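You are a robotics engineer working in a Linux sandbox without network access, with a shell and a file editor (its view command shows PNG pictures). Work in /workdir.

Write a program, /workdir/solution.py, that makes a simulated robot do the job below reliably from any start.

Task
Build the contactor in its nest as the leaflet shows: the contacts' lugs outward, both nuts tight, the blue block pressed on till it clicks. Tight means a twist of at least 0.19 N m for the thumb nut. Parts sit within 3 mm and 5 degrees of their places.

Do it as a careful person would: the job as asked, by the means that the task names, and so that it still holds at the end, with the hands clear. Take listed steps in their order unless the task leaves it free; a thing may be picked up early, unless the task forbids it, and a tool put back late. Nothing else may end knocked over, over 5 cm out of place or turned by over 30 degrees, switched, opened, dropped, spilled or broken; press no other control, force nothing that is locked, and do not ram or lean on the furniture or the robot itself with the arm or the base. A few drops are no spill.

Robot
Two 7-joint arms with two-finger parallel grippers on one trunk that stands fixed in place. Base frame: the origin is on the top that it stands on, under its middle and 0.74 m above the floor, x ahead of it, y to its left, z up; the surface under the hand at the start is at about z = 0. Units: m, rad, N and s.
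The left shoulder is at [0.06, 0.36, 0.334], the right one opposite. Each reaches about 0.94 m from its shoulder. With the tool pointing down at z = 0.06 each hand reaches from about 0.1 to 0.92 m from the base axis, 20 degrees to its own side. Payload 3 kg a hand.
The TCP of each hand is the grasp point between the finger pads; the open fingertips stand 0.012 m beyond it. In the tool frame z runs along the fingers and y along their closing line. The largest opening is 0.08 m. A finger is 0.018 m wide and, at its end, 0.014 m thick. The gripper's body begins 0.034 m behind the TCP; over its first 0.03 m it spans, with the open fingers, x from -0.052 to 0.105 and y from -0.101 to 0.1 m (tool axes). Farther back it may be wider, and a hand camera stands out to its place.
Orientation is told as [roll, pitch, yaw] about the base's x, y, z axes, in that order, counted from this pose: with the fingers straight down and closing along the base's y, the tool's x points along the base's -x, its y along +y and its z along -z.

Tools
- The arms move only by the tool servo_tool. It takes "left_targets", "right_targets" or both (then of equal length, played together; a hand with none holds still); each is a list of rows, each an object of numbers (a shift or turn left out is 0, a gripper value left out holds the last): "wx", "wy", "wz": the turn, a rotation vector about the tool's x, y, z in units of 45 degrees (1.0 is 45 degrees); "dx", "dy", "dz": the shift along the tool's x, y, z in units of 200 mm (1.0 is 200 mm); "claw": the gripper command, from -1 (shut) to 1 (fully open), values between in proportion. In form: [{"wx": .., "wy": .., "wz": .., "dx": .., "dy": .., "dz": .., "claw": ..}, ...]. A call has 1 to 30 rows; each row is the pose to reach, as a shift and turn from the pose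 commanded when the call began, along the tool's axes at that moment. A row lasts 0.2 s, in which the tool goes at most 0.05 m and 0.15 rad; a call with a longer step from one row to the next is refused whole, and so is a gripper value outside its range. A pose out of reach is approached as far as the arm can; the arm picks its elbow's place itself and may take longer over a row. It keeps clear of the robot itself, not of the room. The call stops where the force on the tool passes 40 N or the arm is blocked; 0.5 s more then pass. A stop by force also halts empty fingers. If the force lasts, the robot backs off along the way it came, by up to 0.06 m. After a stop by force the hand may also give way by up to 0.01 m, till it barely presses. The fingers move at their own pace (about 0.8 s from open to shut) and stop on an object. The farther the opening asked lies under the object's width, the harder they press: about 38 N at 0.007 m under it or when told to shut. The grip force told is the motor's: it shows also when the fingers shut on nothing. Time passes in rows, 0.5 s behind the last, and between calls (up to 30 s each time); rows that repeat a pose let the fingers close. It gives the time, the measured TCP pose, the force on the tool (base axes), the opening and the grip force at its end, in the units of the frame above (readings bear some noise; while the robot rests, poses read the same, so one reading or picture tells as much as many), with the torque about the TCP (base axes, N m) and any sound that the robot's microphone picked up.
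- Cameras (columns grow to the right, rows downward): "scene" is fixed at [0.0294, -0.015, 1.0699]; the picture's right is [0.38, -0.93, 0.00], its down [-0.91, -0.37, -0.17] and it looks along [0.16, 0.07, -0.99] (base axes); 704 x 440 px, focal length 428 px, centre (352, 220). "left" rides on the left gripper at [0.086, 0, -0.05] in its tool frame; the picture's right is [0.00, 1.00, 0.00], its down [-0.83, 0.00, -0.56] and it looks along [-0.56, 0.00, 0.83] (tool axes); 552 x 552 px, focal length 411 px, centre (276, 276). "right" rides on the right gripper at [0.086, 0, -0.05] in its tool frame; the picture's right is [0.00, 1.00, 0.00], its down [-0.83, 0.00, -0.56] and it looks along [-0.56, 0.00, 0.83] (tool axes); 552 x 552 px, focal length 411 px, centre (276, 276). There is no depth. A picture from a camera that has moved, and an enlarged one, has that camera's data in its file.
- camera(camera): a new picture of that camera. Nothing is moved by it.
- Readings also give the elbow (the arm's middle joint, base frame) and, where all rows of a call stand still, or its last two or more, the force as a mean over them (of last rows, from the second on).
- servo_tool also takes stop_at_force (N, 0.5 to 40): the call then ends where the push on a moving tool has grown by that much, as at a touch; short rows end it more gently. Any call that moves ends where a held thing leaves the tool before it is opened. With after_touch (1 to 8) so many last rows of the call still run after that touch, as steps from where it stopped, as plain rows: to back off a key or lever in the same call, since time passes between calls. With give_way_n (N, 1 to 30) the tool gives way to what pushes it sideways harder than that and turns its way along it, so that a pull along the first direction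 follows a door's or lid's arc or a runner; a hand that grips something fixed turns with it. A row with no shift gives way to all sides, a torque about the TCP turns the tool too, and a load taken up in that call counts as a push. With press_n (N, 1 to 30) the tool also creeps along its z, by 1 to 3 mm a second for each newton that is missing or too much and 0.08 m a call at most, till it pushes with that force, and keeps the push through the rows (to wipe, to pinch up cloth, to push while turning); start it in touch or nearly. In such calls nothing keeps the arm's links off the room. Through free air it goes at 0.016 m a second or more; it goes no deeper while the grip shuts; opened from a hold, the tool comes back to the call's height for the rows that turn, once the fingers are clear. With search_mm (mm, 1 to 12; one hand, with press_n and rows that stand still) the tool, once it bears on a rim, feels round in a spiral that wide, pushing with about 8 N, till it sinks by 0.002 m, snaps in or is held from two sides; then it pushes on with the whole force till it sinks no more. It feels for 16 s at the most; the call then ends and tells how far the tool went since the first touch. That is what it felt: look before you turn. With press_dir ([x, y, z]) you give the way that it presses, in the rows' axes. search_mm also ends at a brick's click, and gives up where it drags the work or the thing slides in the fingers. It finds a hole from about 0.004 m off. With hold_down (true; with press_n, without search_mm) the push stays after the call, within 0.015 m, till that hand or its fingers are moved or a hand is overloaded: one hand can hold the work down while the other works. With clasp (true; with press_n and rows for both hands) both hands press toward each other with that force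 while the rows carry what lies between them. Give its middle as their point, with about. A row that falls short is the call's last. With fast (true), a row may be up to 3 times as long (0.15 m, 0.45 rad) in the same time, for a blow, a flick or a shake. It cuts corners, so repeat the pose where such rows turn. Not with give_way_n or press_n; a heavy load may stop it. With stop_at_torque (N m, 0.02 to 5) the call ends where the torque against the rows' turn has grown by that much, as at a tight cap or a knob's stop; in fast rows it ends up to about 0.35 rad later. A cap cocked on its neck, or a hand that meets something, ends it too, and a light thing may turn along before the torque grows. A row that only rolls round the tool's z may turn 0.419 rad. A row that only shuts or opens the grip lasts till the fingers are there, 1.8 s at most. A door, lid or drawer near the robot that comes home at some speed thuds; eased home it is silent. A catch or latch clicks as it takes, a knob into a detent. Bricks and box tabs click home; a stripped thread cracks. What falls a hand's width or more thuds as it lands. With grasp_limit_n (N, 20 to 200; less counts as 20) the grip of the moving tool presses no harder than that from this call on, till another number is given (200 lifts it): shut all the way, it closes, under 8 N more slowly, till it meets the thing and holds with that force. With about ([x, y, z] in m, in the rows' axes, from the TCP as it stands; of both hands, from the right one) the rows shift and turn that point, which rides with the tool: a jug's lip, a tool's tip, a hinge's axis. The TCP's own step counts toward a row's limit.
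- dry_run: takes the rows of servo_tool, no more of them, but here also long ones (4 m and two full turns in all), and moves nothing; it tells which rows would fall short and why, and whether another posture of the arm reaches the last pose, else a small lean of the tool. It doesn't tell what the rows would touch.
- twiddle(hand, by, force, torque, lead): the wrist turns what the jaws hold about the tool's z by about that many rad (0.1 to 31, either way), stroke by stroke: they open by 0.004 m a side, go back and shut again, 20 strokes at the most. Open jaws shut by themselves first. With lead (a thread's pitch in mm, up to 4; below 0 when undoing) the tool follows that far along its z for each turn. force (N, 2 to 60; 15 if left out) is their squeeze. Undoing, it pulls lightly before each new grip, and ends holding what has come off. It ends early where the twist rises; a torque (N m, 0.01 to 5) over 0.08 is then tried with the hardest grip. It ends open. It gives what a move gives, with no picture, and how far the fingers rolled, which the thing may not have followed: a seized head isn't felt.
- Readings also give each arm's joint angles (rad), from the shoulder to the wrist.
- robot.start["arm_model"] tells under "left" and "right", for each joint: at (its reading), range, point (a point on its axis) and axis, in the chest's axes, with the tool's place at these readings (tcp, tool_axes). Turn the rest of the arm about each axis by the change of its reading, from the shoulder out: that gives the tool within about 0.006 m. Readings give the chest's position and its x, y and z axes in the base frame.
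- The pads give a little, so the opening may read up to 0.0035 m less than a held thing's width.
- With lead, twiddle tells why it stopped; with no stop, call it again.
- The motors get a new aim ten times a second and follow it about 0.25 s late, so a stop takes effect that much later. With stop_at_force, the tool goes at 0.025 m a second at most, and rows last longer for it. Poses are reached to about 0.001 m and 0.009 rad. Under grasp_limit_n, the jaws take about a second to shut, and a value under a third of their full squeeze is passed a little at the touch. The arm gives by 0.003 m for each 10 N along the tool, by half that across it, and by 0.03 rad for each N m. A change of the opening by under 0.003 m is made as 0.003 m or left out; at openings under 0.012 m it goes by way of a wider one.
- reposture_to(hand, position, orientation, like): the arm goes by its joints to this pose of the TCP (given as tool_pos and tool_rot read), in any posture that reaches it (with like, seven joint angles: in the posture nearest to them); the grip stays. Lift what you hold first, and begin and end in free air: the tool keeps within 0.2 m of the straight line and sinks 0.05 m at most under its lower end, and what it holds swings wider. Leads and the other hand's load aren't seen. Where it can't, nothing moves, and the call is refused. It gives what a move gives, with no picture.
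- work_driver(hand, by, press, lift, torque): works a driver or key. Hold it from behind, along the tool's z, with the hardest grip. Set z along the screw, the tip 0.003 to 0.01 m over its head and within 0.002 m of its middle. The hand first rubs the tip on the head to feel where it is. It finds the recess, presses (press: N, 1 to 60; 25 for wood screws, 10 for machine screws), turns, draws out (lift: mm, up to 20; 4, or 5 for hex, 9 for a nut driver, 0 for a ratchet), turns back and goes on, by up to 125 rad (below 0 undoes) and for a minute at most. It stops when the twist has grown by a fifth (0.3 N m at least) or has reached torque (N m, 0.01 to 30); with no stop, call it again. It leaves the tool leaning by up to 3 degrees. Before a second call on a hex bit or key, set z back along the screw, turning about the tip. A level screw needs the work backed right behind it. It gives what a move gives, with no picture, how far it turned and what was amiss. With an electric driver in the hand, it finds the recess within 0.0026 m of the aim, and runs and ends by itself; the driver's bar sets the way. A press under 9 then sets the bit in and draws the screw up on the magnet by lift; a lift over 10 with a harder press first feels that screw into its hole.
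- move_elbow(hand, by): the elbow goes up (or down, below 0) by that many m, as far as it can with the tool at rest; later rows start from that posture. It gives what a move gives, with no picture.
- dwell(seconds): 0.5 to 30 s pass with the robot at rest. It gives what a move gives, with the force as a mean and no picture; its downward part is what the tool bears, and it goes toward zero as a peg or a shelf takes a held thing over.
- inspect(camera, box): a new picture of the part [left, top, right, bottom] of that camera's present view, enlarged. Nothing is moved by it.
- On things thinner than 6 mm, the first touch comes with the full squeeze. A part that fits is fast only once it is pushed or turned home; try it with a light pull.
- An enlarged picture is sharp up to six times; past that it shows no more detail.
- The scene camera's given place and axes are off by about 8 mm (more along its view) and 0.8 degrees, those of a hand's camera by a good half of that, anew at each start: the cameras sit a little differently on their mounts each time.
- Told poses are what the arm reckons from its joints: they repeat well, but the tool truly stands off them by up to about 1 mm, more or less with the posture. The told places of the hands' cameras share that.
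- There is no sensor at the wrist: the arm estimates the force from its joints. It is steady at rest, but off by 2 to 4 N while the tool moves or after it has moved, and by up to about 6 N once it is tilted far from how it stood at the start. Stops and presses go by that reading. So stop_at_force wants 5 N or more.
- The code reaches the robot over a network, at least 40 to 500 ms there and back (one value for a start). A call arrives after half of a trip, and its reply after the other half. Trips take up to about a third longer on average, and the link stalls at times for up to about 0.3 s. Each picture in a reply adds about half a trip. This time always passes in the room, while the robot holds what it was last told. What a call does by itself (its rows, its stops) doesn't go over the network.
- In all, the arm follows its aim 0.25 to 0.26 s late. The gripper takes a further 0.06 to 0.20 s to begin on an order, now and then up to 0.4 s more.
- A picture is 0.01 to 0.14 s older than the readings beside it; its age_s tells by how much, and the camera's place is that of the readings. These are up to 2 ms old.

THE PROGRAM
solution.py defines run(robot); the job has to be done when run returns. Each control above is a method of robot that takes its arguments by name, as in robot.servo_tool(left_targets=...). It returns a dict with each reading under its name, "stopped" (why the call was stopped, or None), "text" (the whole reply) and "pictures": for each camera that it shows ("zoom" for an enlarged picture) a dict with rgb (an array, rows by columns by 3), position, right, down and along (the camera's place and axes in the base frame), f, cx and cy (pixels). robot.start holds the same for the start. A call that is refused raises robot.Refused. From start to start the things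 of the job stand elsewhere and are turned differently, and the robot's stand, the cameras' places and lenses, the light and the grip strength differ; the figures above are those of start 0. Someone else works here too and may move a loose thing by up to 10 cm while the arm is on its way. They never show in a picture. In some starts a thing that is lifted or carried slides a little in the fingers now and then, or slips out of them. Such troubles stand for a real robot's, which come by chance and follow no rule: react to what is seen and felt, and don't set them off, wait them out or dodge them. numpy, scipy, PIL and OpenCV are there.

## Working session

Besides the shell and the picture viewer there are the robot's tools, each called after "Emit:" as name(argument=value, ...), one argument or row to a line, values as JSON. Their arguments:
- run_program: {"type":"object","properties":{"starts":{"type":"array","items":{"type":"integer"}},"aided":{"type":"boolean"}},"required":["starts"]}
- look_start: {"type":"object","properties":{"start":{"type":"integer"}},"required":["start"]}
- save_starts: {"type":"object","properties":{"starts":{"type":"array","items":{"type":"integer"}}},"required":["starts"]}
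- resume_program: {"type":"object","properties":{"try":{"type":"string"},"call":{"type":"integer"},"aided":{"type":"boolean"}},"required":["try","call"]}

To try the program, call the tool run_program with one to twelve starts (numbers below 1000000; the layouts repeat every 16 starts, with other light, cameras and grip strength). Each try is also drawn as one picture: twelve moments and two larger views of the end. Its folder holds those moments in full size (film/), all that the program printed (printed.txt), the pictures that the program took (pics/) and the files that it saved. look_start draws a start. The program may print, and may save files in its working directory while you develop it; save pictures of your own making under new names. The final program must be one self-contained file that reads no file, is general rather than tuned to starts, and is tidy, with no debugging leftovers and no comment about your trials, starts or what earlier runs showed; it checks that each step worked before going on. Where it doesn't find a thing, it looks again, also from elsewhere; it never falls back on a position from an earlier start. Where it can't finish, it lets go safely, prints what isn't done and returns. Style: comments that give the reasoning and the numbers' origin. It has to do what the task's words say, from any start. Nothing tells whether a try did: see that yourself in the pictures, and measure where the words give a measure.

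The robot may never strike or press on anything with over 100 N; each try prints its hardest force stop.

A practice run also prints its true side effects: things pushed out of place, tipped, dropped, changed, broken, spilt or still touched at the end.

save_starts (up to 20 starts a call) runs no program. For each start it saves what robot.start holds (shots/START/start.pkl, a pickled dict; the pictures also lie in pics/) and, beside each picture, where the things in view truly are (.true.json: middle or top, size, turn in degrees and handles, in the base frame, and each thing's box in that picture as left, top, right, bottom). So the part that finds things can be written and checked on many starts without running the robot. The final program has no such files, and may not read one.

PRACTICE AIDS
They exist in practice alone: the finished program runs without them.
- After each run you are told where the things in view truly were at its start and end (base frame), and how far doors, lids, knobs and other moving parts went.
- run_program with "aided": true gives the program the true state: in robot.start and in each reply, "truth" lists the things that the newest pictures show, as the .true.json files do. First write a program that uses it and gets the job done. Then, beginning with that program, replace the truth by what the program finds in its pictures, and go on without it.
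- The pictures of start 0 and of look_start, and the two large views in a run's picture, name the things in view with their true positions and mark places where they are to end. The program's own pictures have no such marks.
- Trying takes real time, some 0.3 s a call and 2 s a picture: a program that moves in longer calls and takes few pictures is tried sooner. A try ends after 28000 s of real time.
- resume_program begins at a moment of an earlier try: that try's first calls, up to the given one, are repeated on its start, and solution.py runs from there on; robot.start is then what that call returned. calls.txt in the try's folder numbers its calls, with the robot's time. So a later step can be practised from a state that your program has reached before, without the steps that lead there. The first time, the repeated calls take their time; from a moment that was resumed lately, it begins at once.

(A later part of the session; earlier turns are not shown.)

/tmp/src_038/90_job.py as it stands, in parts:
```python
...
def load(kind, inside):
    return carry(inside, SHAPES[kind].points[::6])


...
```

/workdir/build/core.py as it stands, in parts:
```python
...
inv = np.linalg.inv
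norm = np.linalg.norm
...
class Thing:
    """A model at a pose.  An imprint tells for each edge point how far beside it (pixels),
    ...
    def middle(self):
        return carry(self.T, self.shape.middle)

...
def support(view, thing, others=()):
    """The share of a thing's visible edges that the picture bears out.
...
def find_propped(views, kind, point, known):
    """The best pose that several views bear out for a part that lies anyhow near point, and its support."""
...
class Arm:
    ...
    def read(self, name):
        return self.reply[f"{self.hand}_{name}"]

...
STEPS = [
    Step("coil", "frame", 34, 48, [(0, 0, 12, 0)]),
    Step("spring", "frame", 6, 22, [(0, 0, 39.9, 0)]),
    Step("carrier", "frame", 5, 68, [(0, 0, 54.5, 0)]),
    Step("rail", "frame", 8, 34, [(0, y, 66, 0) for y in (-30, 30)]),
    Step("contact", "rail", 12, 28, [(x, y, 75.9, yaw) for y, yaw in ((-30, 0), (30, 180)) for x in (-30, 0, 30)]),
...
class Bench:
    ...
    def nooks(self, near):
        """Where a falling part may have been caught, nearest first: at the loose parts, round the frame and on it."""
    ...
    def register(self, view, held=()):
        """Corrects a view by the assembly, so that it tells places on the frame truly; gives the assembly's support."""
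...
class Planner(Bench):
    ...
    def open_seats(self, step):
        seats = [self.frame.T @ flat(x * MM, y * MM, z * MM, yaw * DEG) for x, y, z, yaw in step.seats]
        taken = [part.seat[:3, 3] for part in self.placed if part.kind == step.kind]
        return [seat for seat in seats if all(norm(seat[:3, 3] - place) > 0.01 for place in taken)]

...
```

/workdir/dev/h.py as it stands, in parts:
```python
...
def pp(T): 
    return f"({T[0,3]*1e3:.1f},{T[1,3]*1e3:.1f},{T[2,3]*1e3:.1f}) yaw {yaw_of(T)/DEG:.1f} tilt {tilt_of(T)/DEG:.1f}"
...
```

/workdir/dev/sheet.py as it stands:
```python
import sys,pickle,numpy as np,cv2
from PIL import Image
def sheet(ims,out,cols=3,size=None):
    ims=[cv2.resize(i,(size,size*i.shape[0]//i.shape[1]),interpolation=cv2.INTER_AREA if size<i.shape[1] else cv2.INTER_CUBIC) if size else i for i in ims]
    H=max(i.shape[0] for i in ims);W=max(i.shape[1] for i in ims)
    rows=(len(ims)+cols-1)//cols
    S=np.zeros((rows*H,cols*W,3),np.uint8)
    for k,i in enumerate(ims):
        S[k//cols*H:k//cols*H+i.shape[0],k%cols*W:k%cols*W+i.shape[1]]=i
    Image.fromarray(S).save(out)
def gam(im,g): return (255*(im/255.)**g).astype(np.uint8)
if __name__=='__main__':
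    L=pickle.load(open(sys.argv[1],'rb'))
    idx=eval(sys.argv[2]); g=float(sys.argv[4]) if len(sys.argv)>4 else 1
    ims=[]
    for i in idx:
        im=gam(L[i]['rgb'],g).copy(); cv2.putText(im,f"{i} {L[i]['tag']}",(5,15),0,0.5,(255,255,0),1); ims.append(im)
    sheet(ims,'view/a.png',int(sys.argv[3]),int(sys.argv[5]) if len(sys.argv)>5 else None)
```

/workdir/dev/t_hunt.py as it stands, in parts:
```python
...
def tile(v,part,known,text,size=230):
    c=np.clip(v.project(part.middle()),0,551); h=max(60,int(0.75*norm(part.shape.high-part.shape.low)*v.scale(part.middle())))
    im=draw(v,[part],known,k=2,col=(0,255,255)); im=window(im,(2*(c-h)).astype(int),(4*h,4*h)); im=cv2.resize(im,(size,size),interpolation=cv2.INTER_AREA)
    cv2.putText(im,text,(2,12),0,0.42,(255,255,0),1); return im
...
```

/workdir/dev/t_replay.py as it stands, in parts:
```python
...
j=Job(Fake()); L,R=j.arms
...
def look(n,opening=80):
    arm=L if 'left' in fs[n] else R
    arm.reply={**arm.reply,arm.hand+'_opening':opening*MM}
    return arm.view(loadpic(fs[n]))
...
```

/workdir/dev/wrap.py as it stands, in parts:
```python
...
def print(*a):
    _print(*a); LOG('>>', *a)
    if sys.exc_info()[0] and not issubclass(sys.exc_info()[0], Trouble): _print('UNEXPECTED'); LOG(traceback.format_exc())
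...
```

View /workdir/view/a.png

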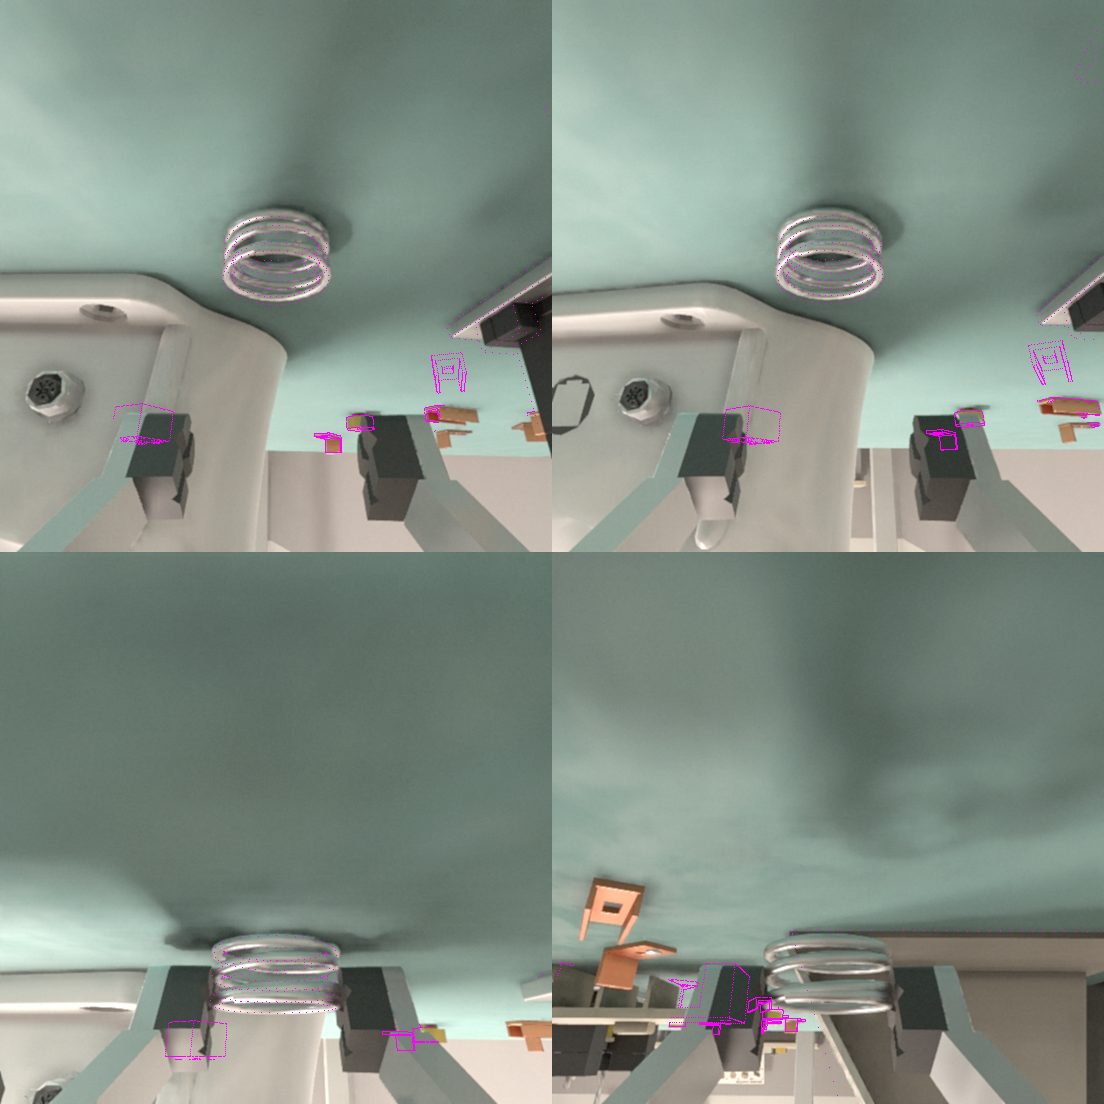

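```bash
cd /workdir; python3 - <<'E'
import json,glob
import numpy as np
fs=[json.load(open(f)) for f in glob.glob('/workdir/shots/*/pics/000_left.json')+glob.glob('/workdir/runs/04*/pics/000_left.json')+glob.glob('/workdir/runs/04*/pics/000_right.json')]
print(len(fs)); print(fs[0].keys())
f=[x.get('f') or x.get('focal') for x in fs]; print(min(f),max(f))
E
ls runs/046_start101/pics | awk -F_ '$1>=560 && $1<=660' | tr '\n' ' '; cat dev/st.py; cat dev/wrap.py; ls dev; cat src/30_vision.py
```

```text
86
dict_keys(['position', 'right', 'down', 'along', 'f', 'cx', 'cy', 'age_s'])
411.3 411.3
561_right.json 561_right.png 566_right.json 566_right.png 574_left.json 574_left.png 578_left.json 578_left.png 582_left.json 582_left.png 584_left.json 584_left.png 586_left.json 586_left.png 589_left.json 589_left.png 593_left.json 593_left.png 594_left.json 594_left.png 601_zoom.json 601_zoom.png 602_zoom.json 602_zoom.png 603_zoom.json 603_zoom.png 604_zoom.json 604_zoom.png 607_right.json 607_right.png 610_right.json 610_right.png 613_right.json 613_right.png 617_right.json 617_right.png 620_right.json 620_right.png 623_right.json 623_right.png 634_left.json 634_left.png 637_left.json 637_left.png 642_left.json 642_left.png 650_left.json 650_left.png 658_zoom.json 658_zoom.png 659_zoom.json 659_zoom.png 660_zoom.json 660_zoom.png # loads a checkpoint into a Job without a robot
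exec(open('/workdir/dev/h.py').read())
class Fake:
    class Refused(Exception): pass
    start=pickle.load(open('/workdir/shots/0/start.pkl','rb'))
def state(run,call):
    j=Job(Fake()); s=pickle.load(open(f'/workdir/runs/{run}/state/{call}.pkl','rb'))
    for a,d in zip(j.arms,s['arms']): a.__dict__.update(d)
    def thing(d):
        t=Thing(d['kind'],d['T']); t.__dict__.update(d); return t
    for k in ('frame','nest','leaflet'): setattr(j,k,thing(s[k][0]))
    for k in ('loose','placed'): setattr(j,k,[thing(d) for d in s[k]])
    return j


# ======================= DEV WRAPPER (not part of the final program) =======================
import pickle, time, traceback, os, sys
DEV = dict(resume=None, stop=None)
class Proxy:
    def __init__(s, r): s._r = r; s.n = 0; s.start = r.start; s.Refused = r.Refused; s.pics = 2
    def __getattr__(s, k):
        f = getattr(s._r, k)
        def g(**kw):
            s.n += 1
            r = f(**kw)
            if k in ('camera', 'inspect'): s.pics += 1
            if r.get('stopped'): LOG(f'   [{k} stopped: {r["stopped"][:400 if "limit" in r["stopped"] else 90]}]')
            for key in r:
                if 'sound' in key.lower() or 'hear' in key.lower(): LOG('   [sound]', key, r[key])
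            if k == 'servo_tool' and 'out of reach' in r['text']: LOG('   [reach]', [l for l in r['text'].splitlines() if 'out of reach' in l][0][40:200])
            if k == 'dry_run':
                bad = [v for kk, v in r.items() if 'fall short' in kk]
                if bad: LOG('   [dry]', str(bad[0])[:95])
            return r
        return g
P = None; _log = None; REC = []
def LOG(*a):
    _log.write(f'{P.n:4d} ' + ' '.join(str(x) for x in a) + '\n'); _log.flush()
_print = print
def print(*a):
    _print(*a); LOG('>>', *a)
    if sys.exc_info()[0] and not issubclass(sys.exc_info()[0], Trouble): _print('UNEXPECTED'); LOG(traceback.format_exc())
def f6(T): return ' '.join(f'{v:.1f}' for v in untwist(T) / spread(1, 1, 1, 1, 1, 1))
def p3(T): return f'({T[0,3]*1e3:.0f},{T[1,3]*1e3:.0f},{T[2,3]*1e3:.0f}) {yaw_of(T)/DEG:.0f}d' + (f' tilt {tilt_of(T)/DEG:.0f}' if tilt_of(T) > 0.03 else '')
def hook(cls, name, after=None, before=None):
    f = getattr(cls, name)
    def g(self, *a, **k):
        if before: before(self, *a, **k)
        r = f(self, *a, **k)
        if after: after(self, r, *a, **k)
        return r
    setattr(cls, name, g)
def rec(job, view, extra=(), tag=''):
    REC.append(dict(call=view.call, pic=view.pic, hand=view.arm.hand, T=view.T, tag=tag, opening=view.arm.opening, fingers=view.fingers[0].T,
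                    things=[(t.kind, t.T) for t in [*extra, *job.fixed, *job.loose]], n=len(extra)))
def _v(arm, view, *a): view.call = P.n; view.pic = P.pics
hook(Arm, 'view', _v)
hook(Bench, 'gauge', lambda j, r, arm: LOG('gauge', arm.hand, f6(arm.mount), 'frame', f6(j.frame.T), 'nest', f6(inv(j.frame.T) @ j.nest.T)))
hook(Bench, 'take_stock', lambda j, r: LOG('stock', 'leaflet', p3(j.leaflet.T), 'missing', dict(j.missing()), len(j.loose), [(t.kind, p3(t.T)) for t in j.loose]))
def _n0(j, view, *a): j._before = list(j.loose)
def _n1(j, r, view, *a):
    for t in j._before:
        if t not in j.loose: LOG('   gone', t.kind, p3(t.T), 'pic', view.pic)
    for t in j.loose:
        if t not in j._before: LOG('   new', t.kind, p3(t.T), 'rest', t.rest(), 'pic', view.pic)
    rec(j, view, tag='note')
hook(Bench, 'note', _n1, _n0)
_imp = imprint_of
def imprint_of(view, part, others):
    LOG('   took', f6(inv(view.arm.seen(view)) @ part.T @ JOB.plan.grip.T), 'z %.1f sup %.2f open %.1f pic %d' % (part.T[2, 3] * 1e3, support(view, part, others), view.arm.opening, view.pic)); rec(JOB, view, [part], 'held')
    return _imp(view, part, others)
def _held(j, part, view):
    LOG('   held', f6(j.inside @ j.plan.grip.T), 'sup %.2f open %.1f pic %d' % (support(view, part, j.assembly), view.arm.opening, view.pic)); rec(j, view, [part], 'held')
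hook(Job, 'held', _held)
hook(Bench, 'register', lambda j, r, view, held=(): (rec(j, view, held, 'reg'), setattr(j, '_sup', r), r < 0.6 and LOG('   poor reg %.2f pic %d' % (r, view.pic))))
hook(Job, 'compare', lambda j, r, plan: LOG('      off', f6(inv(r[2] @ j.inside) @ r[1] @ j.inside), 'frame sup %.2f' % j._sup, 'F', plan.arm.read('wrist_force')))
hook(Job, 'approach', before=lambda j, p: LOG('PICK', p.part.kind, p.arm.hand, p3(p.part.T), 'w', p.grip.width, 'hand', p3(p.part.T @ p.grip.T), '->',
     p3(inv(j.frame.T) @ p.target) if p.drop is not None else 'MAT ' + p3(p.target), 'drop', p.drop, 'rest', p.part.rest(), p.grip.rest))
def checkpoint(j, *a):
    if j.plan: return
    state = dict(arms=[{k: v for k, v in a.__dict__.items() if k != 'robot'} for a in j.arms], 
                 **{k: [{kk: vv for kk, vv in t.__dict__.items() if kk != 'shape'} for t in (getattr(j, k) if k in ('loose', 'placed') else [getattr(j, k)])] for k in ('frame', 'nest', 'leaflet', 'loose', 'placed')})
    for a in state['arms']: a['reply'] = {k: v for k, v in a['reply'].items() if k != 'pictures'}
    os.makedirs('state', exist_ok=True); pickle.dump(state, open(f'state/{P.n}.pkl', 'wb')); LOG('checkpoint', 'cpu %.0f' % time.process_time())
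    if DEV['stop'] and DEV['stop'](j): raise SystemExit
hook(Job, 'next_plan', before=checkpoint)
def _sits(j, r, plan, view, heights):
    T = max(r, key=rating_of)[1] if len(heights) > 5 else r[0][1]
    LOG('   SITS', plan.part.kind, f6(inv(plan.target) @ T), 'sup', *('%.2f' % s for s, _ in r), 'pic', view.pic); rec(j, view, [Thing(plan.part.kind, T)], 'sits')
_cal = calibrated
def calibrated(views, stand):
    r = _cal(views, stand); LOG('   calibrated', len(views), *('%.2f' % support(v, stand) for v in views)); return r
hook(Job, 'sight', lambda j, r, view, part: r or LOG('   not sighted', part.kind, 'pic', view.pic))
hook(Job, 'sitting', _sits)
hook(Job, 'lower', lambda j, r, plan, goal: LOG('   left %.1f' % (r * 1e3)))
hook(Arm, 'servo', lambda a, r, poses, *k, **kw: (r == 'it fell short' or not r and a.miss(a.aim) > 3.5 and not kw.get('press_n')) and LOG('   short', f6(inv(poses[-1]) @ a.told()), 'at', p3(a.told()), a.read('joint angles')))
hook(Job, 'recover', before=lambda j: LOG('RECOVER at', p3(j.plan.arm.aim), 'gripping', j.gripping()))
hook(Bench, 'reconsider', lambda j, r, view, part: LOG('   reconsider', part.kind, 'rest', part.rest(), 'pic', view.pic))
hook(Arm, 'screw', lambda a, r, *k: LOG('   screw', k, r, a.reply.get('fingers rolled'), 'z %.1f' % (a.aim[2, 3] * 1e3)))
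_fp = find_propped
def find_propped(views, kind, point, known):
    t = time.process_time(); s, part = r = _fp(views, kind, point, known)
    LOG('   HUNT', kind, np.round(point * 1e3), 'sup %.2f' % s, part and p3(part.T), part and 'rest %d slant %.0f' % (part.rest(), tilt_of(part.stance()) / DEG), 'pics', [v.pic for v in views], 'cpu %.0f' % (time.process_time() - t))
    for v in views: rec(JOB, v, [part], 'hunt'); REC[-1].update(kind=kind, point=point, group=views[0].pic, sure=s)
    pickle.dump(REC, open('rec.pkl', 'wb'))
    return r
def restore(j, state):
    for a, d in zip(j.arms, state['arms']): a.__dict__.update(d)
    def thing(d):
        t = Thing(d['kind'], d['T']); t.__dict__.update(d); return t
    for k in ('frame', 'nest', 'leaflet'): setattr(j, k, thing(state[k][0]))
    for k in ('loose', 'placed'): setattr(j, k, [thing(d) for d in state[k]])
def run(robot):
    global P, _log, JOB
    P = Proxy(robot); _log = open('dev.log', 'w'); t0 = time.time()
    if DEV['resume']:
        P.start = pickle.load(open('/workdir/shots/0/start.pkl', 'rb'))
    job = JOB = Job(P)
    if DEV['resume']: restore(job, pickle.load(open(DEV['resume'], 'rb'))); job.take_stock = lambda: None
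    try:
        try: job.work(); print('BUILT')
        except Trouble as t: print('NOT FINISHED', t)
        job.withdraw()
    except SystemExit: pass
    except Exception: print(''.join(l for l in traceback.format_exc().splitlines(True)[-14:] if '~~' not in l and 'f(self' not in l and ', in g' not in l))
    pickle.dump(REC, open('rec.pkl', 'wb')); LOG('END real %.0f cpu %.0f' % (time.time() - t0, time.process_time()))
hook(Arm, 'grope', lambda a, r: LOG('   GROPE', a.reply['time'], str(a.reply['stopped'])[20:90], a.read('wrist_force'), {k: v for k, v in a.reply.items() if 'since' in k or 'touch' in k}))
build.sh
c.sh
dimfit.py
e1.py
e10.py
e11.py
e2.py
e3.py
e4.py
e5.py
e6.py
e7.py
e8.py
e9.py
ed.py
h.py
lg.sh
models.py
mont.py
mount7.pkl
mount7b.pkl
opt.py
opt_dry.py
opt_dry2.py
opt_release.py
opt_res.py
opt_srch.py
opt_throw.py
ov.py
rect.py
sheet.py
st.py
t.py
t1.py
t_bias.py
t_car.py
t_expo.py
t_find.py
t_fore.py
t_gauge.py
t_hang.py
t_held.py
t_hunt.py
t_hunt2.py
t_left.py
t_mem.py
t_near.py
t_nogrip.py
t_pale.py
t_plan.py
t_reg.py
t_replay.py
t_rest.py
t_rests.py
t_sits.py
t_slips.py
t_spring.py
t_spring2.py
t_stress.py
t_unmoved.py
tab.py
vlib.py
wrap.py
xlib.py
# ---------------------------------------------------------- fitting models

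class Thing:
    """A model at a pose.  An imprint tells for each edge point how far beside it (pixels),
    and how clearly, an earlier picture from the same side showed its edge."""

    def __init__(self, kind, T, imprint=None, shape=None):
        self.kind, self.T, self.imprint, self.shape = kind, T, imprint, shape or SHAPES[kind]

    def corners(self):
        return carry(self.T, np.vstack(self.shape.hulls))

    def top(self):
        return self.corners()[:, 2].max()

    def middle(self):
        return carry(self.T, self.shape.middle)

    def rest(self):
        return int(np.argmax([rest.T[2, :3] @ self.T[2, :3] for rest in rests(self.kind)]))

    def stance(self):
        """Its pose against the nearest way of lying on the mat: level, and at height 0, if it does lie so."""
        return self.T @ inv(rests(self.kind)[self.rest()].T)

    def askew(self):
        return tilt_of(self.stance()) > 5 * DEG

    def propped(self):
        """Whether it lies on or against another thing, and not flat on the mat."""
        return self.askew() or self.corners()[:, 2].min() > 2.5 * MM

    def freedom(self, slide, rise, spin):
        """The spread of its pose as it lies on the mat: it may slide and spin, but hardly rise or tilt."""
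        up = abs(self.T[2, :3])
        spin *= bool(PERIODS[self.kind] or up[2] < 0.9)
        return spread(*(slide + (rise - slide) * up), *(spin * up))


class View:
    """A picture, the camera's pose as told, and (T) its pose as best known."""

    def __init__(self, picture, mount=np.eye(4)):
        axes = np.array([picture["right"], picture["down"], picture["along"]]).T
        self.told = pose(picture["position"], Rotation.from_matrix(axes).as_matrix())
        self.T = self.told @ mount
        self.rgb, self.f = picture["rgb"], picture["f"]
        self.centre = np.array([picture["cx"], picture["cy"]]) - 0.5
        self.size = np.array(self.rgb.shape[1::-1])
        self.fingers = []
        # The root lifts the edges of the black frame; the blur calms the grain.
        self.image = cv2.GaussianBlur(np.sqrt(self.rgb.astype(np.float32) / 255), (0, 0), 0.9)

    @cached_property
    def tint(self):
        rgb = cv2.GaussianBlur(self.rgb.astype(np.float32), (0, 0), 1) + 6
        return np.log(rgb[..., ::2] / rgb[..., 1:2])

    @cached_property
    def grain(self):
        """The edges' directions, as doubled angles, so that it does not matter which side is the brighter."""
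        dx, dy = (cv2.Sobel(self.image, cv2.CV_32F, *order, scale=0.25) for order in ((1, 0), (0, 1)))
        field = np.dstack([(dx * dx - dy * dy).sum(2), (2 * dx * dy).sum(2)])
        return field / ((dx * dx + dy * dy).sum(2, keepdims=True) + 0.04 ** 2)

    @cached_property
    def solid(self):
        """1 where the picture does not show the mat.  Shade and glare pale its green, but keep the hue."""
        green = (self.tint[..., 0] < -0.12) & (abs(self.tint[..., 1] + 0.05) < 0.2)
        mat = np.median(self.tint[green], 0) if green.any() else np.array([-0.25, -0.05])
        depth, hue = self.tint @ mat / (mat @ mat), self.tint @ (mat[1], -mat[0]) / norm(mat)
        odd = np.float32(np.hypot((depth - 1) / 0.55, hue / 0.14))
        # A strong colour bleeds onto the mat beside it: there the outline is taken at half its strength.
        bled = (odd < 0.45 * cv2.dilate(odd, disc(3))) & (cv2.erode(odd, disc(3)) < 1)
        mask = np.uint8((odd > 1) & ~bled)
        # Bores, and the spring's inside, count as part of the thing round them.
        mask = cv2.morphologyEx(mask, cv2.MORPH_CLOSE, np.ones((3, 3), np.uint8))
        for outline in cv2.findContours(mask, cv2.RETR_LIST, cv2.CHAIN_APPROX_SIMPLE)[0]:
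            if cv2.contourArea(outline) < (0.035 * self.scale(self.ground(outline.mean((0, 1))))) ** 2:
                cv2.drawContours(mask, [outline], 0, 1, cv2.FILLED)
        return mask

    def project(self, points):
        local = carry(inv(self.T), points)
        return local[..., :2] / np.maximum(local[..., 2:], 1e-3) * self.f + self.centre

    def inside(self, pixels, border=0):
        return ((pixels >= border) & (pixels <= self.size - 1 - border)).all(-1)

    def ground(self, pixels, height=0.0):
        """Where the rays through these pixels meet a level plane."""
        local = (np.asarray(pixels, float) - self.centre) / self.f
        rays = np.concatenate([local, np.ones_like(local[..., :1])], -1) @ self.T[:3, :3].T
        return self.T[:3, 3] + rays * (height - self.T[2, 3]) / np.minimum(rays[..., 2:], -1e-3)

    def scale(self, point):
        """Pixels per metre at that point."""
        return self.f / norm(point - self.T[:3, 3])

    def visible(self, thing, others):
        """The numbers of the thing's edge points that nothing hides."""
        eye = self.T[:3, 3]
        points = carry(thing.T, thing.shape.outline(carry(inv(thing.T), eye)))
        clear = thing.imprint is None or thing.imprint[:, 1] > 0.7
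        keep = np.flatnonzero(self.inside(self.project(points), 4) & clear)
        for other in dict.fromkeys([thing, *self.fingers, *others]):
            back = inv(other.T)
            keep = keep[~other.shape.hides(carry(back, points[keep]), carry(back, eye))]
        return keep

    def edges(self, thing, keep):
        """Edge points in the model's frame, their pixels and their normals in the picture."""
        points = thing.shape.outline(carry(inv(thing.T), self.T[:3, 3]))[keep]
        pixels = self.project(carry(thing.T, points))
        along = unit(self.project(carry(thing.T, points + 1e-4 * thing.shape.tangents[keep])) - pixels)
        return points, pixels, np.c_[-along[:, 1], along[:, 0]]

    def measure(self, thing, keep, reach):
        """What edges gives, and what seek finds within reach (mm)."""
        points, pixels, normals = self.edges(thing, keep)
        beside = 0 if thing.imprint is None else thing.imprint[keep, :1]
        reach = max(2.0, reach * MM * self.scale(thing.middle()))
        return points, pixels, normals, *self.seek(pixels + beside * normals, normals, reach)

    def seek(self, pixels, normals, reach):
        """Looks along each normal for a colour step: gives its offset and its clearness (0 to 1)."""
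        steps = np.arange(-int(reach) - 2, int(reach) + 3)
        lines = pixels[:, None] + steps[:, None] * normals[:, None]
        along = np.c_[normals[:, 1], -normals[:, 0]][:, None]
        colours = sum(cv2.remap(self.image, (lines + k * along).astype(np.float32), None, cv2.INTER_LINEAR,
                                borderMode=cv2.BORDER_REPLICATE) for k in (-3, -1, 1, 3)) / 4
        slope = norm(colours[:, 2:] - colours[:, :-2], axis=2)
        before, peak, after, steps = slope[:, :-2], slope[:, 1:-1], slope[:, 2:], steps[2:-2]
        # Near steps are preferred to strong ones, as a part shows many parallel edges.
        merit = ((peak >= before) & (peak > after)) * peak / (peak + 0.06) * np.exp(-(steps / (0.85 * reach)) ** 2)
        best = np.arange(len(pixels)), merit.argmax(1)
        before, peak, after = before[best], peak[best], after[best]
        fraction = np.clip(0.5 * (before - after) / np.minimum(before - 2 * peak + after, -1e-9), -0.5, 0.5)
        return steps[best[1]] + fraction, (merit[best] > 0) * np.clip((peak - 0.012) / 0.03, 0, 1)


def fit(views, things, others=(), reaches=(2, 1.2, 0.7, 0.5), view_spread=None, mount_spread=None):
    """Moves things, and cameras too, till the models' edges lie on the pictures' edges.

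    things maps each thing to how far it may be from where it is thought to be (None: it is known).
    With view_spread each camera pose is corrected, with mount_spread all of them alike as well.
    reaches are the widths of the search, in mm, round by round.  others only hide edges.
    Gives the mount's correction.
    """
    movers = list(things) + list(views)
    spreads = list(things.values()) + [view_spread] * len(views) + [mount_spread]
    prior = np.concatenate([np.full(6, 1e-8) if s is None else np.maximum(s, 1e-8) for s in spreads]) ** -2
    origins = [mover.T for mover in movers]
    state = np.zeros(len(prior))
    for number, reach in enumerate(reaches):
        if number % 3 == 0:
            shown = {(view, thing): view.visible(thing, [*things, *others]) for view in views for thing in things}
        rows, misses, weights, softness = [], [], [], []
        for (view, thing), keep in shown.items():
            if len(keep) == 0:
                continue
            points, pixels, normals, offsets, clearness = view.measure(thing, keep, reach)
            scale = view.scale(carry(thing.T, points.mean(0)))
            # An edge in the picture spans a plane with the camera; the point has to lie in it.
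            planes = unit(np.c_[normals, -(((pixels - view.centre) * normals).sum(1) + offsets) / view.f])
            relative = inv(view.T) @ thing.T
            seen, own = carry(relative, points), planes @ relative[:3, :3]
            row = np.zeros((len(keep), len(movers) + 1, 6))
            row[:, movers.index(thing)] = np.c_[own, np.cross(points, own)]
            row[:, movers.index(view)] = row[:, -1] = -np.c_[planes, np.cross(seen, planes)]
            rows.append(row.reshape(len(keep), -1))
            misses.append((planes * seen).sum(1))
            # Bevels blur an edge by about 0.3 mm, and no edge is better than a pixel.
            weights.append(clearness / max(0.3 * MM, 1 / scale) ** 2)
            softness.append(np.full(len(keep), max(0.35 * reach * MM, 0.7 / scale)))
        if not rows:
            break
        rows, misses, weights, softness = (np.concatenate(v) for v in (rows, misses, weights, softness))
        step = np.zeros(len(state))
        for _ in range(5):
            robust = weights / (1 + ((misses + rows @ step) / softness) ** 2)
            step = -np.linalg.solve(rows.T @ (robust[:, None] * rows) + np.diag(prior),
                                    rows.T @ (robust * misses) + prior * state)
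        state += step
        for i, mover in enumerate(movers):
            mount = twist(state[-6:]) if mover in views else np.eye(4)
            mover.T = origins[i] @ mount @ twist(state[6 * i:6 * i + 6])
    return twist(state[-6:])


def borne_out(view, thing, others):
    """For each visible edge point of a thing, how clearly the picture shows an edge just there (0 to 1)."""
    keep = view.visible(thing, others)
    if len(keep) == 0:
        return np.zeros(0)
    *_, offsets, clearness = view.measure(thing, keep, 0.7)
    near = max(1.0, 0.35 * MM * view.scale(thing.middle())) if thing.imprint is None else 0.7
    return clearness * (abs(offsets) < near)


def support(view, thing, others=()):
    """The share of a thing's visible edges that the picture bears out.

    It is some 0.8 at the true pose and 0.3 at a false one, so the bars for it lie between these.
    """
    marks = borne_out(view, thing, others)
    return float(marks.mean()) if len(marks) >= 12 else 0.0


def imprint_of(view, thing, others):
    keep, imprint = view.visible(thing, others), np.zeros((len(thing.shape.points), 2))
    if len(keep):
        *_, offsets, clearness = view.measure(thing, keep, 0.7)
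        imprint[keep] = np.c_[offsets, clearness * (abs(offsets) < 2)]
    return imprint


def scan(view, thing, poses, others, blur):
    """Rates many poses of a thing at once, by how well edges in the picture run along the model's."""
    keep = view.visible(thing, others)
    if len(keep) == 0:
        return np.zeros(len(poses))
    keep = keep[::max(1, len(keep) // 400)]
    field = cv2.GaussianBlur(view.grain, (0, 0), max(0.7, blur * MM * view.scale(thing.T[:3, 3])))
    poses = inv(view.T) @ np.array(poses)
    points = thing.shape.outline(carry(inv(thing.T), view.T[:3, 3]))[keep]
    ends = [(points + k * thing.shape.tangents[keep]) @ poses[:, :3, :3].transpose(0, 2, 1) + poses[:, None, :3, 3]
            for k in (0, 1e-4)]
    pixels, ahead = (e[..., :2] / e[..., 2:] * view.f + view.centre for e in ends)
    along = unit(ahead - pixels)
    found = cv2.remap(field, pixels.astype(np.float32), None, cv2.INTER_LINEAR)
    return (found[..., 0] * (along[..., 1] ** 2 - along[..., 0] ** 2)
            - found[..., 1] * 2 * along[..., 0] * along[..., 1]).mean(1)


def best_fit(view, thing, poses, freedom, others, blur, count=5):
    """Fits a thing from where it is and from the most promising of many poses; gives the best support and pose.

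    One fit alone may latch on to the wrong one of several parallel edges.  blur is half the poses' spacing, in mm.
    """
    rated = []
    for T in [thing.T, *poses[np.argsort(-scan(view, thing, poses, others, blur))[:count]]]:
        trial = Thing(thing.kind, T, thing.imprint)
        fit([view], {trial: freedom}, others, np.array([2, 1.4, 1, 0.7, 0.5, 0.4]) * blur)
        rated.append((support(view, trial, others), trial.T))
    return max(rated, key=rating_of)
```

```bash
cd /workdir; cat dev/h.py; echo ------; cat dev/t_hunt2.py; echo -----; grep -h HUNT runs/0[34]*/dev.log | cut -c1-170; grep -l HUNT runs/0[34]*/dev.log
```

```text
# dev helper: loads the current sources
import glob,sys,pickle,json,time,os
sys.path.insert(0,'/workdir/dev')
for _f in sorted(glob.glob('/workdir/src/*.py')): exec(compile(open(_f).read(),_f,'exec'))
from sheet import sheet,gam
from PIL import Image
np.set_printoptions(precision=3,suppress=True,linewidth=200)
def loadpic(path):
    p=json.load(open(path[:-4]+'.json')); p['rgb']=np.array(Image.open(path).convert('RGB')); return p
def draw(view,things,others=(),im=None,k=1,col=(255,0,255)):
    if im is None: im=cv2.resize(gam(view.rgb,0.7),None,fx=k,fy=k,interpolation=cv2.INTER_CUBIC)
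    for t in things:
        keep=view.visible(t,[*things,*others])
        if len(keep):
            px=view.measure(t,keep,1)[1]
            for p in ((px+0.5)*k-0.5).round().astype(int):
                if 0<=p[0]<im.shape[1] and 0<=p[1]<im.shape[0]: im[p[1],p[0]]=col
    return im
def pp(T): 
    return f"({T[0,3]*1e3:.1f},{T[1,3]*1e3:.1f},{T[2,3]*1e3:.1f}) yaw {yaw_of(T)/DEG:.1f} tilt {tilt_of(T)/DEG:.1f}"
def recview(run,r):
    fs=sorted(glob.glob(f'{run}/pics/*.png'),key=lambda f:int(os.path.basename(f).split('_')[0]))
    v=View(loadpic(fs[r['pic']-(0 if glob.glob(f'{run}/pics/000_scene.png') else 2)])); v.T=r['T']
    v.fingers=[Thing('fingers',r['fingers'],None,finger_shape(round(r['opening'])))]; return v
def f6(T): return ' '.join(f'{v:.1f}' for v in untwist(T) / spread(1, 1, 1, 1, 1, 1))
------
__name__='x'; exec(open('/workdir/dev/t_hunt.py').read())
import cProfile,pstats
ims=[]; want=sys.argv[2].split(',') if len(sys.argv)>2 else None
pr=cProfile.Profile()
for run,g,rs in cases(sys.argv[1]):
    if want and f'{run[9:]}/{g}' not in want: continue
    views,kind,point,known=setup(run,rs); t=time.time()
    if os.environ.get('PROF'): pr.enable()
    s,part=find_propped(views,kind,point,known); pr.disable()
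    print(run,g,kind,'was %.2f now %.2f'%(rs[0]['sure'],s),pp(part.T),'%.0fs'%(time.time()-t),*('%.2f'%support(v,part,known) for v in views),'vis',*('%.2f'%(len(v.visible(part,known))/len(part.shape.points)) for v in views),flush=True)
    ims.append(tile(views[0],part,known,f"{run[9:]}/{g} {kind} {s:.2f}"))
sheet(ims,'/workdir/view/a.png',6)
if os.environ.get('PROF'): pstats.Stats(pr).sort_stats('cumtime').print_stats(18)
-----
 386    HUNT contact [ 264. -175.   15.] sup 0.69 (252,-167,10) 63d tilt 3 rest 0 slant 3 pics [110, 111, 112] cpu 257
 639    HUNT contact [ 296. -227.   17.] sup 0.60 (288,-229,11) 102d tilt 2 rest 0 slant 2 pics [175, 176, 177] cpu 261
 720    HUNT bridge [ 381. -343.    5.] sup 0.48 (388,-347,9) 142d tilt 30 rest 0 slant 30 pics [196, 197, 198] cpu 127
 698    HUNT nut [ 276. -131.   15.] sup 0.86 (276,-131,26) -3d rest 0 slant 1 pics [198, 199, 200] cpu 80
 191    HUNT spring [ 328. -250.    7.] sup 0.61 (329,-247,1) -10d tilt 2 rest 0 slant 2 pics [55, 56, 57] cpu 56
 275    HUNT carrier [ 220. -240.   15.] sup 0.80 (221,-227,9) 73d tilt 13 rest 0 slant 13 pics [77, 78, 79] cpu 39
 389    HUNT rail [298. -52.  97.] sup 0.32 (279,-63,68) -76d tilt 80 rest 1 slant 61 pics [111, 112, 113] cpu 33
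 398    HUNT rail [298. -52.  50.] sup 0.80 (199,-55,7) 82d tilt 36 rest 0 slant 36 pics [114, 115, 116] cpu 33
 690    HUNT contact [298. -52.  97.] sup 0.44 (329,-22,91) 14d tilt 151 rest 2 slant 55 pics [186, 187, 188] cpu 246
 699    HUNT contact [298. -52.  50.] sup 0.58 (328,-22,91) 14d tilt 155 rest 2 slant 52 pics [189, 190, 191] cpu 229
 632    HUNT bridge [398. 233.  15.] sup 0.69 (313,86,22) -156d tilt 125 rest 3 slant 41 pics [194, 195, 196] cpu 156
 656    HUNT bridge [304. 101.  15.] sup 0.33 (243,38,31) -48d tilt 86 rest 1 slant 6 pics [199, 200, 201] cpu 135
 665    HUNT bridge [301.  -1.  50.] sup 0.44 (340,-0,26) -180d tilt 96 rest 1 slant 6 pics [202, 203, 204] cpu 121
 762    HUNT bridge [301.  -1.  97.] sup 0.26 (351,-49,66) -97d tilt 91 rest 1 slant 13 pics [253, 254, 255] cpu 119
 771    HUNT bridge [361.  -1.  15.] sup 0.35 (500,69,35) -97d tilt 126 rest 3 slant 37 pics [256, 257, 258] cpu 104
 780    HUNT bridge [241.  -1.  15.] sup 0.25 (310,77,33) 49d tilt 126 rest 1 slant 48 pics [259, 260, 261] cpu 102
 134    HUNT coil [298. -51.  97.] sup 0.30 (315,-64,63) -109d tilt 82 rest 1 slant 39 pics [43, 44, 45] cpu 33
 143    HUNT coil [298. -51.  50.] sup 0.76 (283,-44,33) -102d tilt 67 rest 1 slant 23 pics [46, 47, 48] cpu 35
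 159    HUNT coil [298. -51.  97.] sup 0.29 (311,-54,60) 78d tilt 19 rest 0 slant 19 pics [54, 55, 56] cpu 34
 168    HUNT coil [298. -51.  50.] sup 0.79 (258,-38,44) 77d tilt 113 rest 1 slant 23 pics [57, 58, 59] cpu 34
 184    HUNT coil [298. -51.  97.] sup 0.28 (289,-53,70) 66d tilt 107 rest 1 slant 18 pics [65, 66, 67] cpu 33
 193    HUNT coil [298. -51.  50.] sup 0.78 (258,-38,44) 77d tilt 113 rest 1 slant 23 pics [68, 69, 70] cpu 36
 209    HUNT coil [298. -51.  97.] sup 0.31 (308,-50,48) 79d tilt 19 rest 0 slant 19 pics [76, 77, 78] cpu 33
 218    HUNT coil [298. -51.  50.] sup 0.78 (283,-44,33) -103d tilt 67 rest 1 slant 23 pics [79, 80, 81] cpu 34
 234    HUNT coil [298. -51.  97.] sup 0.30 (337,-66,103) -94d tilt 104 rest 1 slant 25 pics [87, 88, 89] cpu 34
 243    HUNT coil [298. -51.  50.] sup 0.79 (258,-38,44) 78d tilt 113 rest 1 slant 23 pics [90, 91, 92] cpu 37
 259    HUNT coil [298. -51.  97.] sup 0.30 (308,-68,97) 96d tilt 81 rest 1 slant 34 pics [98, 99, 100] cpu 36
 268    HUNT coil [298. -51.  50.] sup 0.79 (283,-44,33) -102d tilt 67 rest 1 slant 23 pics [101, 102, 103] cpu 36
 284    HUNT coil [298. -51.  97.] sup 0.29 (309,-69,102) 108d tilt 78 rest 1 slant 53 pics [109, 110, 111] cpu 34
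 293    HUNT coil [298. -51.  50.] sup 0.76 (258,-38,44) 78d tilt 113 rest 1 slant 23 pics [112, 113, 114] cpu 32
 716    HUNT bridge [302. 151.  97.] sup 0.37 (267,137,92) 180d tilt 63 rest 1 slant 27 pics [165, 166, 167] cpu 18
 726    HUNT bridge [400. 380.  15.] sup -0.15 (505,324,-1) -31d tilt 51 rest 1 slant 44 pics [168, 169, 170] cpu 18
 786    HUNT bridge [302. 151.  97.] sup 0.41 (298,157,100) -156d tilt 79 rest 1 slant 33 pics [188, 189, 190] cpu 21
 796    HUNT bridge [400. 380.  15.] sup -0.34 (518,332,3) -103d tilt 117 rest 1 slant 38 pics [191, 192, 193] cpu 19
 857    HUNT bridge [302. 151.  97.] sup 0.42 (268,137,91) 180d tilt 72 rest 1 slant 18 pics [211, 212, 213] cpu 18
 867    HUNT bridge [400. 380.  15.] sup -0.21 (515,343,-1) 27d tilt 54 rest 3 slant 36 pics [214, 215, 216] cpu 17
 927    HUNT bridge [302. 151.  97.] sup 0.36 (298,147,101) -166d tilt 96 rest 1 slant 31 pics [234, 235, 236] cpu 17
 937    HUNT bridge [400. 380.  15.] sup -0.35 (503,330,-1) -2d tilt 62 rest 1 slant 28 pics [237, 238, 239] cpu 16
 999    HUNT bridge [302. 151.  97.] sup 0.36 (298,147,101) -166d tilt 96 rest 1 slant 30 pics [257, 258, 259] cpu 16
1009    HUNT bridge [400. 380.  15.] sup 0.04 (501,331,3) -11d tilt 51 rest 1 slant 40 pics [260, 261, 262] cpu 16
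 354    HUNT rail [163. -80.  10.] sup 0.77 (163,-84,-0) 19d rest 0 slant 0 pics [93, 94, 95] cpu 25
 204    HUNT spring [400. 380.  15.] sup 0.17 (281,362,18) 83d tilt 117 rest 1 slant 28 pics [58, 59, 60] cpu 9
 214    HUNT spring [302.  50.  97.] sup 0.29 (265,52,54) 93d tilt 101 rest 1 slant 17 pics [61, 62, 63] cpu 9
 259    HUNT spring [400. 380.  15.] sup 0.22 (293,363,12) -105d tilt 64 rest 1 slant 38 pics [73, 74, 75] cpu 9
 268    HUNT spring [302.  50.  97.] sup 0.30 (344,60,54) 97d tilt 82 rest 1 slant 39 pics [76, 77, 78] cpu 10
 335    HUNT spring [400. 380.  15.] sup 0.18 (282,359,20) 68d tilt 129 rest 1 slant 51 pics [93, 94, 95] cpu 10
 344    HUNT spring [302.  50.  97.] sup 0.29 (344,55,54) 84d tilt 82 rest 1 slant 40 pics [96, 97, 98] cpu 11
 180    HUNT carrier [406. 306.  10.] sup 0.79 (384,306,11) 88d tilt 93 rest 1 slant 3 pics [54, 55, 56] cpu 21
 535    HUNT contact [ 438. -172.    9.] sup 0.84 (439,-172,-0) -101d tilt 2 rest 0 slant 2 pics [138, 139, 140] cpu 18
 506    HUNT contact [219.  74.   9.] sup 0.83 (216,74,-0) 54d rest 0 slant 1 pics [142, 143, 144] cpu 19
runs/033_start0/dev.log
runs/033_start10/dev.log
runs/033_start11/dev.log
runs/033_start3/dev.log
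runs/033_start6/dev.log
runs/033_start9/dev.log
runs/034_start44/dev.log
runs/034_start53/dev.log
runs/041_start55/dev.log
runs/041_start66/dev.log
runs/041_start69/dev.log
runs/044_start72/dev.log
```

```bash
cd /workdir; cat dev/t_hunt.py; nproc; grep -n "find_again\|hunt" runs/046_start101/printed.txt; cat runs/046_start101/printed.txt; sed -n 590,660p runs/046_start101/calls.txt | tr '\n' ';'
```

```text
exec(open('/workdir/dev/h.py').read())
class A: pass
def cases(pattern):
    for run in sorted(glob.glob(f'/workdir/runs/{pattern}')):
        if not os.path.exists(run+'/rec.pkl'): continue
        REC=[r for r in pickle.load(open(run+'/rec.pkl','rb')) if r['tag']=='hunt']
        for g in sorted({r['group'] for r in REC}):
            yield os.path.basename(run),g,[r for r in REC if r['group']==g]
def setup(run,rs):
    views=[recview('/workdir/runs/'+run,r) for r in rs]; r=rs[0]
    known=[Thing(*t) for t in r['things'][1:]]; known=[t for t in known if norm(t.middle()-r['point'])<0.25]
    return views,r['kind'],r['point'],known
def tile(v,part,known,text,size=230):
    c=np.clip(v.project(part.middle()),0,551); h=max(60,int(0.75*norm(part.shape.high-part.shape.low)*v.scale(part.middle())))
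    im=draw(v,[part],known,k=2,col=(0,255,255)); im=window(im,(2*(c-h)).astype(int),(4*h,4*h)); im=cv2.resize(im,(size,size),interpolation=cv2.INTER_AREA)
    cv2.putText(im,text,(2,12),0,0.42,(255,255,0),1); return im
if __name__=='__main__':
    ims=[]
    for run,g,rs in cases(sys.argv[1]):
        views,kind,point,known=setup(run,rs)
        ims.append(tile(views[0],Thing(*rs[0]['things'][0]),known,f"{run[9:]}/{g} {kind} {rs[0]['sure']:.2f}"))
    sheet(ims,'/workdir/view/a.png',6)
2
Setback: the left arm stopped on its way: stopped in row 2 (left hand): the arm was blocked (arm near the robot's body); the commanded pose is now the measured one
Setback: the fingers closed to 0.0 mm on the contact
The contactor is built.
590 833.8 s servo_tool;591 833.9 s camera;592 834.4 s dry_run;593 835.5 s servo_tool;594 838.1 s servo_tool;595 839.3 s servo_tool;596 840.6 s servo_tool;597 840.7 s dry_run;598 842.9 s servo_tool;599 843.1 s camera;600 843.5 s dry_run;601 850.1 s servo_tool;602 851.8 s servo_tool;603 853.4 s servo_tool;604 854.3 s reposture_to;605 854.5 s dry_run;606 860.1 s servo_tool;607 860.2 s inspect;608 860.4 s inspect;609 860.6 s inspect;610 860.8 s inspect;611 861.4 s dry_run;612 864.3 s servo_tool;613 864.4 s camera;614 864.6 s dry_run;615 868.7 s servo_tool;616 868.8 s camera;617 869.1 s dry_run;618 871.9 s servo_tool;619 872.0 s camera;620 890.0 s dry_run;621 895.1 s servo_tool;622 895.2 s camera;623 895.4 s dry_run;624 899.5 s servo_tool;625 899.7 s camera;626 899.9 s dry_run;627 902.8 s servo_tool;628 902.9 s camera;629 921.2 s dry_run;630 926.5 s servo_tool;631 927.9 s reposture_to;632 928.0 s dry_run;633 931.9 s servo_tool;634 932.0 s inspect;635 932.2 s inspect;636 932.4 s inspect;637 932.6 s inspect;638 932.9 s dry_run;639 935.9 s servo_tool;640 936.0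 s inspect;641 936.2 s inspect;642 936.4 s inspect;643 936.6 s inspect;644 937.6 s dry_run;645 941.4 s servo_tool;646 942.3 s reposture_to;647 942.4 s dry_run;648 946.3 s servo_tool;649 946.4 s inspect;650 946.6 s inspect;651 946.8 s inspect;652 947.0 s inspect;653 948.6 s dry_run;654 951.6 s servo_tool;655 951.7 s inspect;656 951.9 s inspect;657 952.1 s inspect;658 952.3 s inspect;659 953.8 s dry_run;660 954.3 s dry_run;
```

```bash
cd /workdir; python3 - <<'E'
import glob,os
run='runs/046_start101'
calls=[l.split() for l in open(run+'/calls.txt')]
c=[(x[0],x[1],x[3]) for x in calls if len(x)>3 and x[3] in('camera','inspect')]
p=sorted((os.path.basename(f) for f in glob.glob(run+'/pics/*.png')),key=lambda f:int(f.split('_')[0]))
p=[x for x in p if not x.startswith('000')]
print(len(c),len(p))
for a,b in zip(c,p):
    if 540<int(a[0])<740: print(a,b,end=' | ')
E
head -3 runs/046_start101/calls.txt
```

```text
269 269
('544', '728.1', 'camera') 593_left.png | ('545', '728.7', 'camera') 594_left.png | ('552', '746.9', 'inspect') 601_zoom.png | ('553', '747.1', 'inspect') 602_zoom.png | ('554', '747.3', 'inspect') 603_zoom.png | ('555', '747.5', 'inspect') 604_zoom.png | ('558', '751.1', 'camera') 607_right.png | ('561', '755.5', 'camera') 610_right.png | ('564', '758.8', 'camera') 613_right.png | ('567', '782.4', 'camera') 617_right.png | ('570', '786.8', 'camera') 620_right.png | ('573', '790.0', 'camera') 623_right.png | ('583', '827.4', 'camera') 634_left.png | ('586', '829.1', 'camera') 637_left.png | ('591', '833.9', 'camera') 642_left.png | ('599', '843.1', 'camera') 650_left.png | ('607', '860.2', 'inspect') 658_zoom.png | ('608', '860.4', 'inspect') 659_zoom.png | ('609', '860.6', 'inspect') 660_zoom.png | ('610', '860.8', 'inspect') 661_zoom.png | ('613', '864.4',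 'camera') 664_right.png | ('616', '868.8', 'camera') 668_right.png | ('619', '872.0', 'camera') 671_right.png | ('622', '895.2', 'camera') 674_right.png | ('625', '899.7', 'camera') 677_right.png | ('628', '902.9', 'camera') 680_right.png | ('634', '932.0', 'inspect') 687_zoom.png | ('635', '932.2', 'inspect') 688_zoom.png | ('636', '932.4', 'inspect') 689_zoom.png | ('637', '932.6', 'inspect') 690_zoom.png | ('640', '936.0', 'inspect') 693_zoom.png | ('641', '936.2', 'inspect') 694_zoom.png | ('642', '936.4', 'inspect') 695_zoom.png | ('643', '936.6', 'inspect') 696_zoom.png | ('649', '946.4', 'inspect') 702_zoom.png | ('650', '946.6', 'inspect') 703_zoom.png | ('651', '946.8', 'inspect') 704_zoom.png | ('652', '947.0', 'inspect') 705_zoom.png | ('655', '951.7', 'inspect') 708_zoom.png | ('656', '951.9', 'inspect') 709_zoom.png | ('657', '952.1', 'inspect') 710_zoom.png | ('658', '952.3', 'inspect') 711_zoom.png | ('664', '960.3', 'camera') 717_right.png | ('666', '962.1', 'camera') 719_right.png | ('670', '966.4', 'camera') 723_right.png | ('675', '977.1', 'camera') 729_right.png | ('680', '983.3', 'camera') 734_right.png | ('688', '999.3', 'camera') 742_left.png | ('692', '1003.6', 'camera') 746_left.png | ('696', '1010.9', 'camera') 750_left.png | ('698', '1012.5', 'camera') 752_left.png | ('700', '1014.0', 'camera') 754_left.png | ('702', '1016.8', 'camera') 756_left.png | ('706', '1020.0', 'camera') 760_left.png | ('710', '1024.1', 'camera') 764_left.png | ('714', '1028.3', 'camera') 769_left.png | ('718', '1033.2', 'camera') 773_left.png | ('720', '1034.8', 'camera') 775_left.png | ('722', '1036.2', 'camera') 777_left.png | ('724', '1037.7', 'camera') 779_left.png | ('726', '1039.2', 'camera') 781_left.png | ('729', '1042.3', 'camera') 784_left.png | ('731', '1044.2',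 'camera') 786_left.png | ('734', '1047.1', 'camera') 789_left.png | ('739', '1053.4', 'camera') 794_left.png | 1 1.4 s servo_tool
2 4.1 s reposture_to
3 4.2 s dry_run
```

```bash
cd /workdir; cat > dev/t_phantom.py <<'E'
__name__='x'
exec(open('/workdir/dev/t_replay.py').read())
exec(open('/workdir/dev/t_hunt.py').read().split('\n',1)[1])
S=pickle.load(open('/tmp/rep101.pkl','rb'))
for a,m in zip(j.arms,S['m']): a.mount=m
j.frame,j.nest,j.leaflet=Thing('frame',S['fixed'][0]),Thing('nest',S['fixed'][1]),Thing('leaflet',S['fixed'][2])
for st in STEPS:
    if st.kind=='bridge': break
    for seat in j.open_seats(st):
        t=Thing(st.kind,seat); t.seat=seat; j.placed.append(t)
v=look(607); print(j.register(v))
cs=[t for t in j.placed if t.kind=='contact']; sup=[support(v,t,j.assembly) for t in cs]; print(np.round(sup,2))
j.placed.remove(cs[int(np.argmin(sup))])
ims=[]; out=[]
nk=j.nooks(j.frame.middle())
for ns in ((607,610,613),(617,620,623),(664,668,671),(674,677,680)):
    views=[look(n) for n in ns]; print([round(j.register(v),2) for v in views])
    # the point they look at
    A_=sum(np.eye(3)-np.outer(v.T[:3,2],v.T[:3,2]) for v in views); b=sum((np.eye(3)-np.outer(v.T[:3,2],v.T[:3,2]))@v.T[:3,3] for v in views)
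    point=np.linalg.solve(A_,b); known=[t for t in j.fixed if norm(t.middle()-point)<0.25]
    s,part=find_propped(views,'contact',point,known); print(ns,np.round(point*1e3),'%.2f'%s,pp(part.T),pp(inv(j.frame.T)@part.T),flush=True)
    out.append(dict(ns=ns,T=[v.T for v in views],F=[v.fingers[0].T for v in views],point=point,known=[(t.kind,t.T) for t in known],part=part.T))
    ims+=[tile(v,part,known,'%s %.2f'%(ns[0],s),330) for v in views]
pickle.dump(out,open('/tmp/ph101.pkl','wb'))
sheet(ims,'/workdir/view/a.png',3)
E
python3 dev/t_phantom.py
```

```text
0.58922315
[0.87 0.95 0.8  0.42 0.9  0.82]
[np.float32(0.79), np.float32(0.74), np.float32(0.79)]
(607, 610, 613) [ 251. -199.   50.] 0.62 (329.5,-99.8,33.6) yaw 99.8 tilt 62.6 (98.7,-80.0,33.6) yaw 9.7 tilt 62.6
[np.float32(0.77), np.float32(0.76), np.float32(0.8)]
(617, 620, 623) [ 251. -198.   94.] 0.40 (279.8,-89.5,53.0) yaw -99.4 tilt 82.0 (109.1,-30.4,52.9) yaw 170.4 tilt 82.0
[np.float32(0.77), np.float32(0.77), np.float32(0.8)]
(664, 668, 671) [ 251. -198.   94.] 0.46 (273.9,-112.5,82.1) yaw 93.1 tilt 82.3 (86.1,-24.4,82.1) yaw 3.0 tilt 82.3
[np.float32(0.79), np.float32(0.75), np.float32(0.79)]
(674, 677, 680) [ 251. -198.   47.] 0.67 (357.1,-92.9,19.8) yaw 55.5 tilt 65.5 (105.5,-107.6,19.7) yaw -34.6 tilt 65.5
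```

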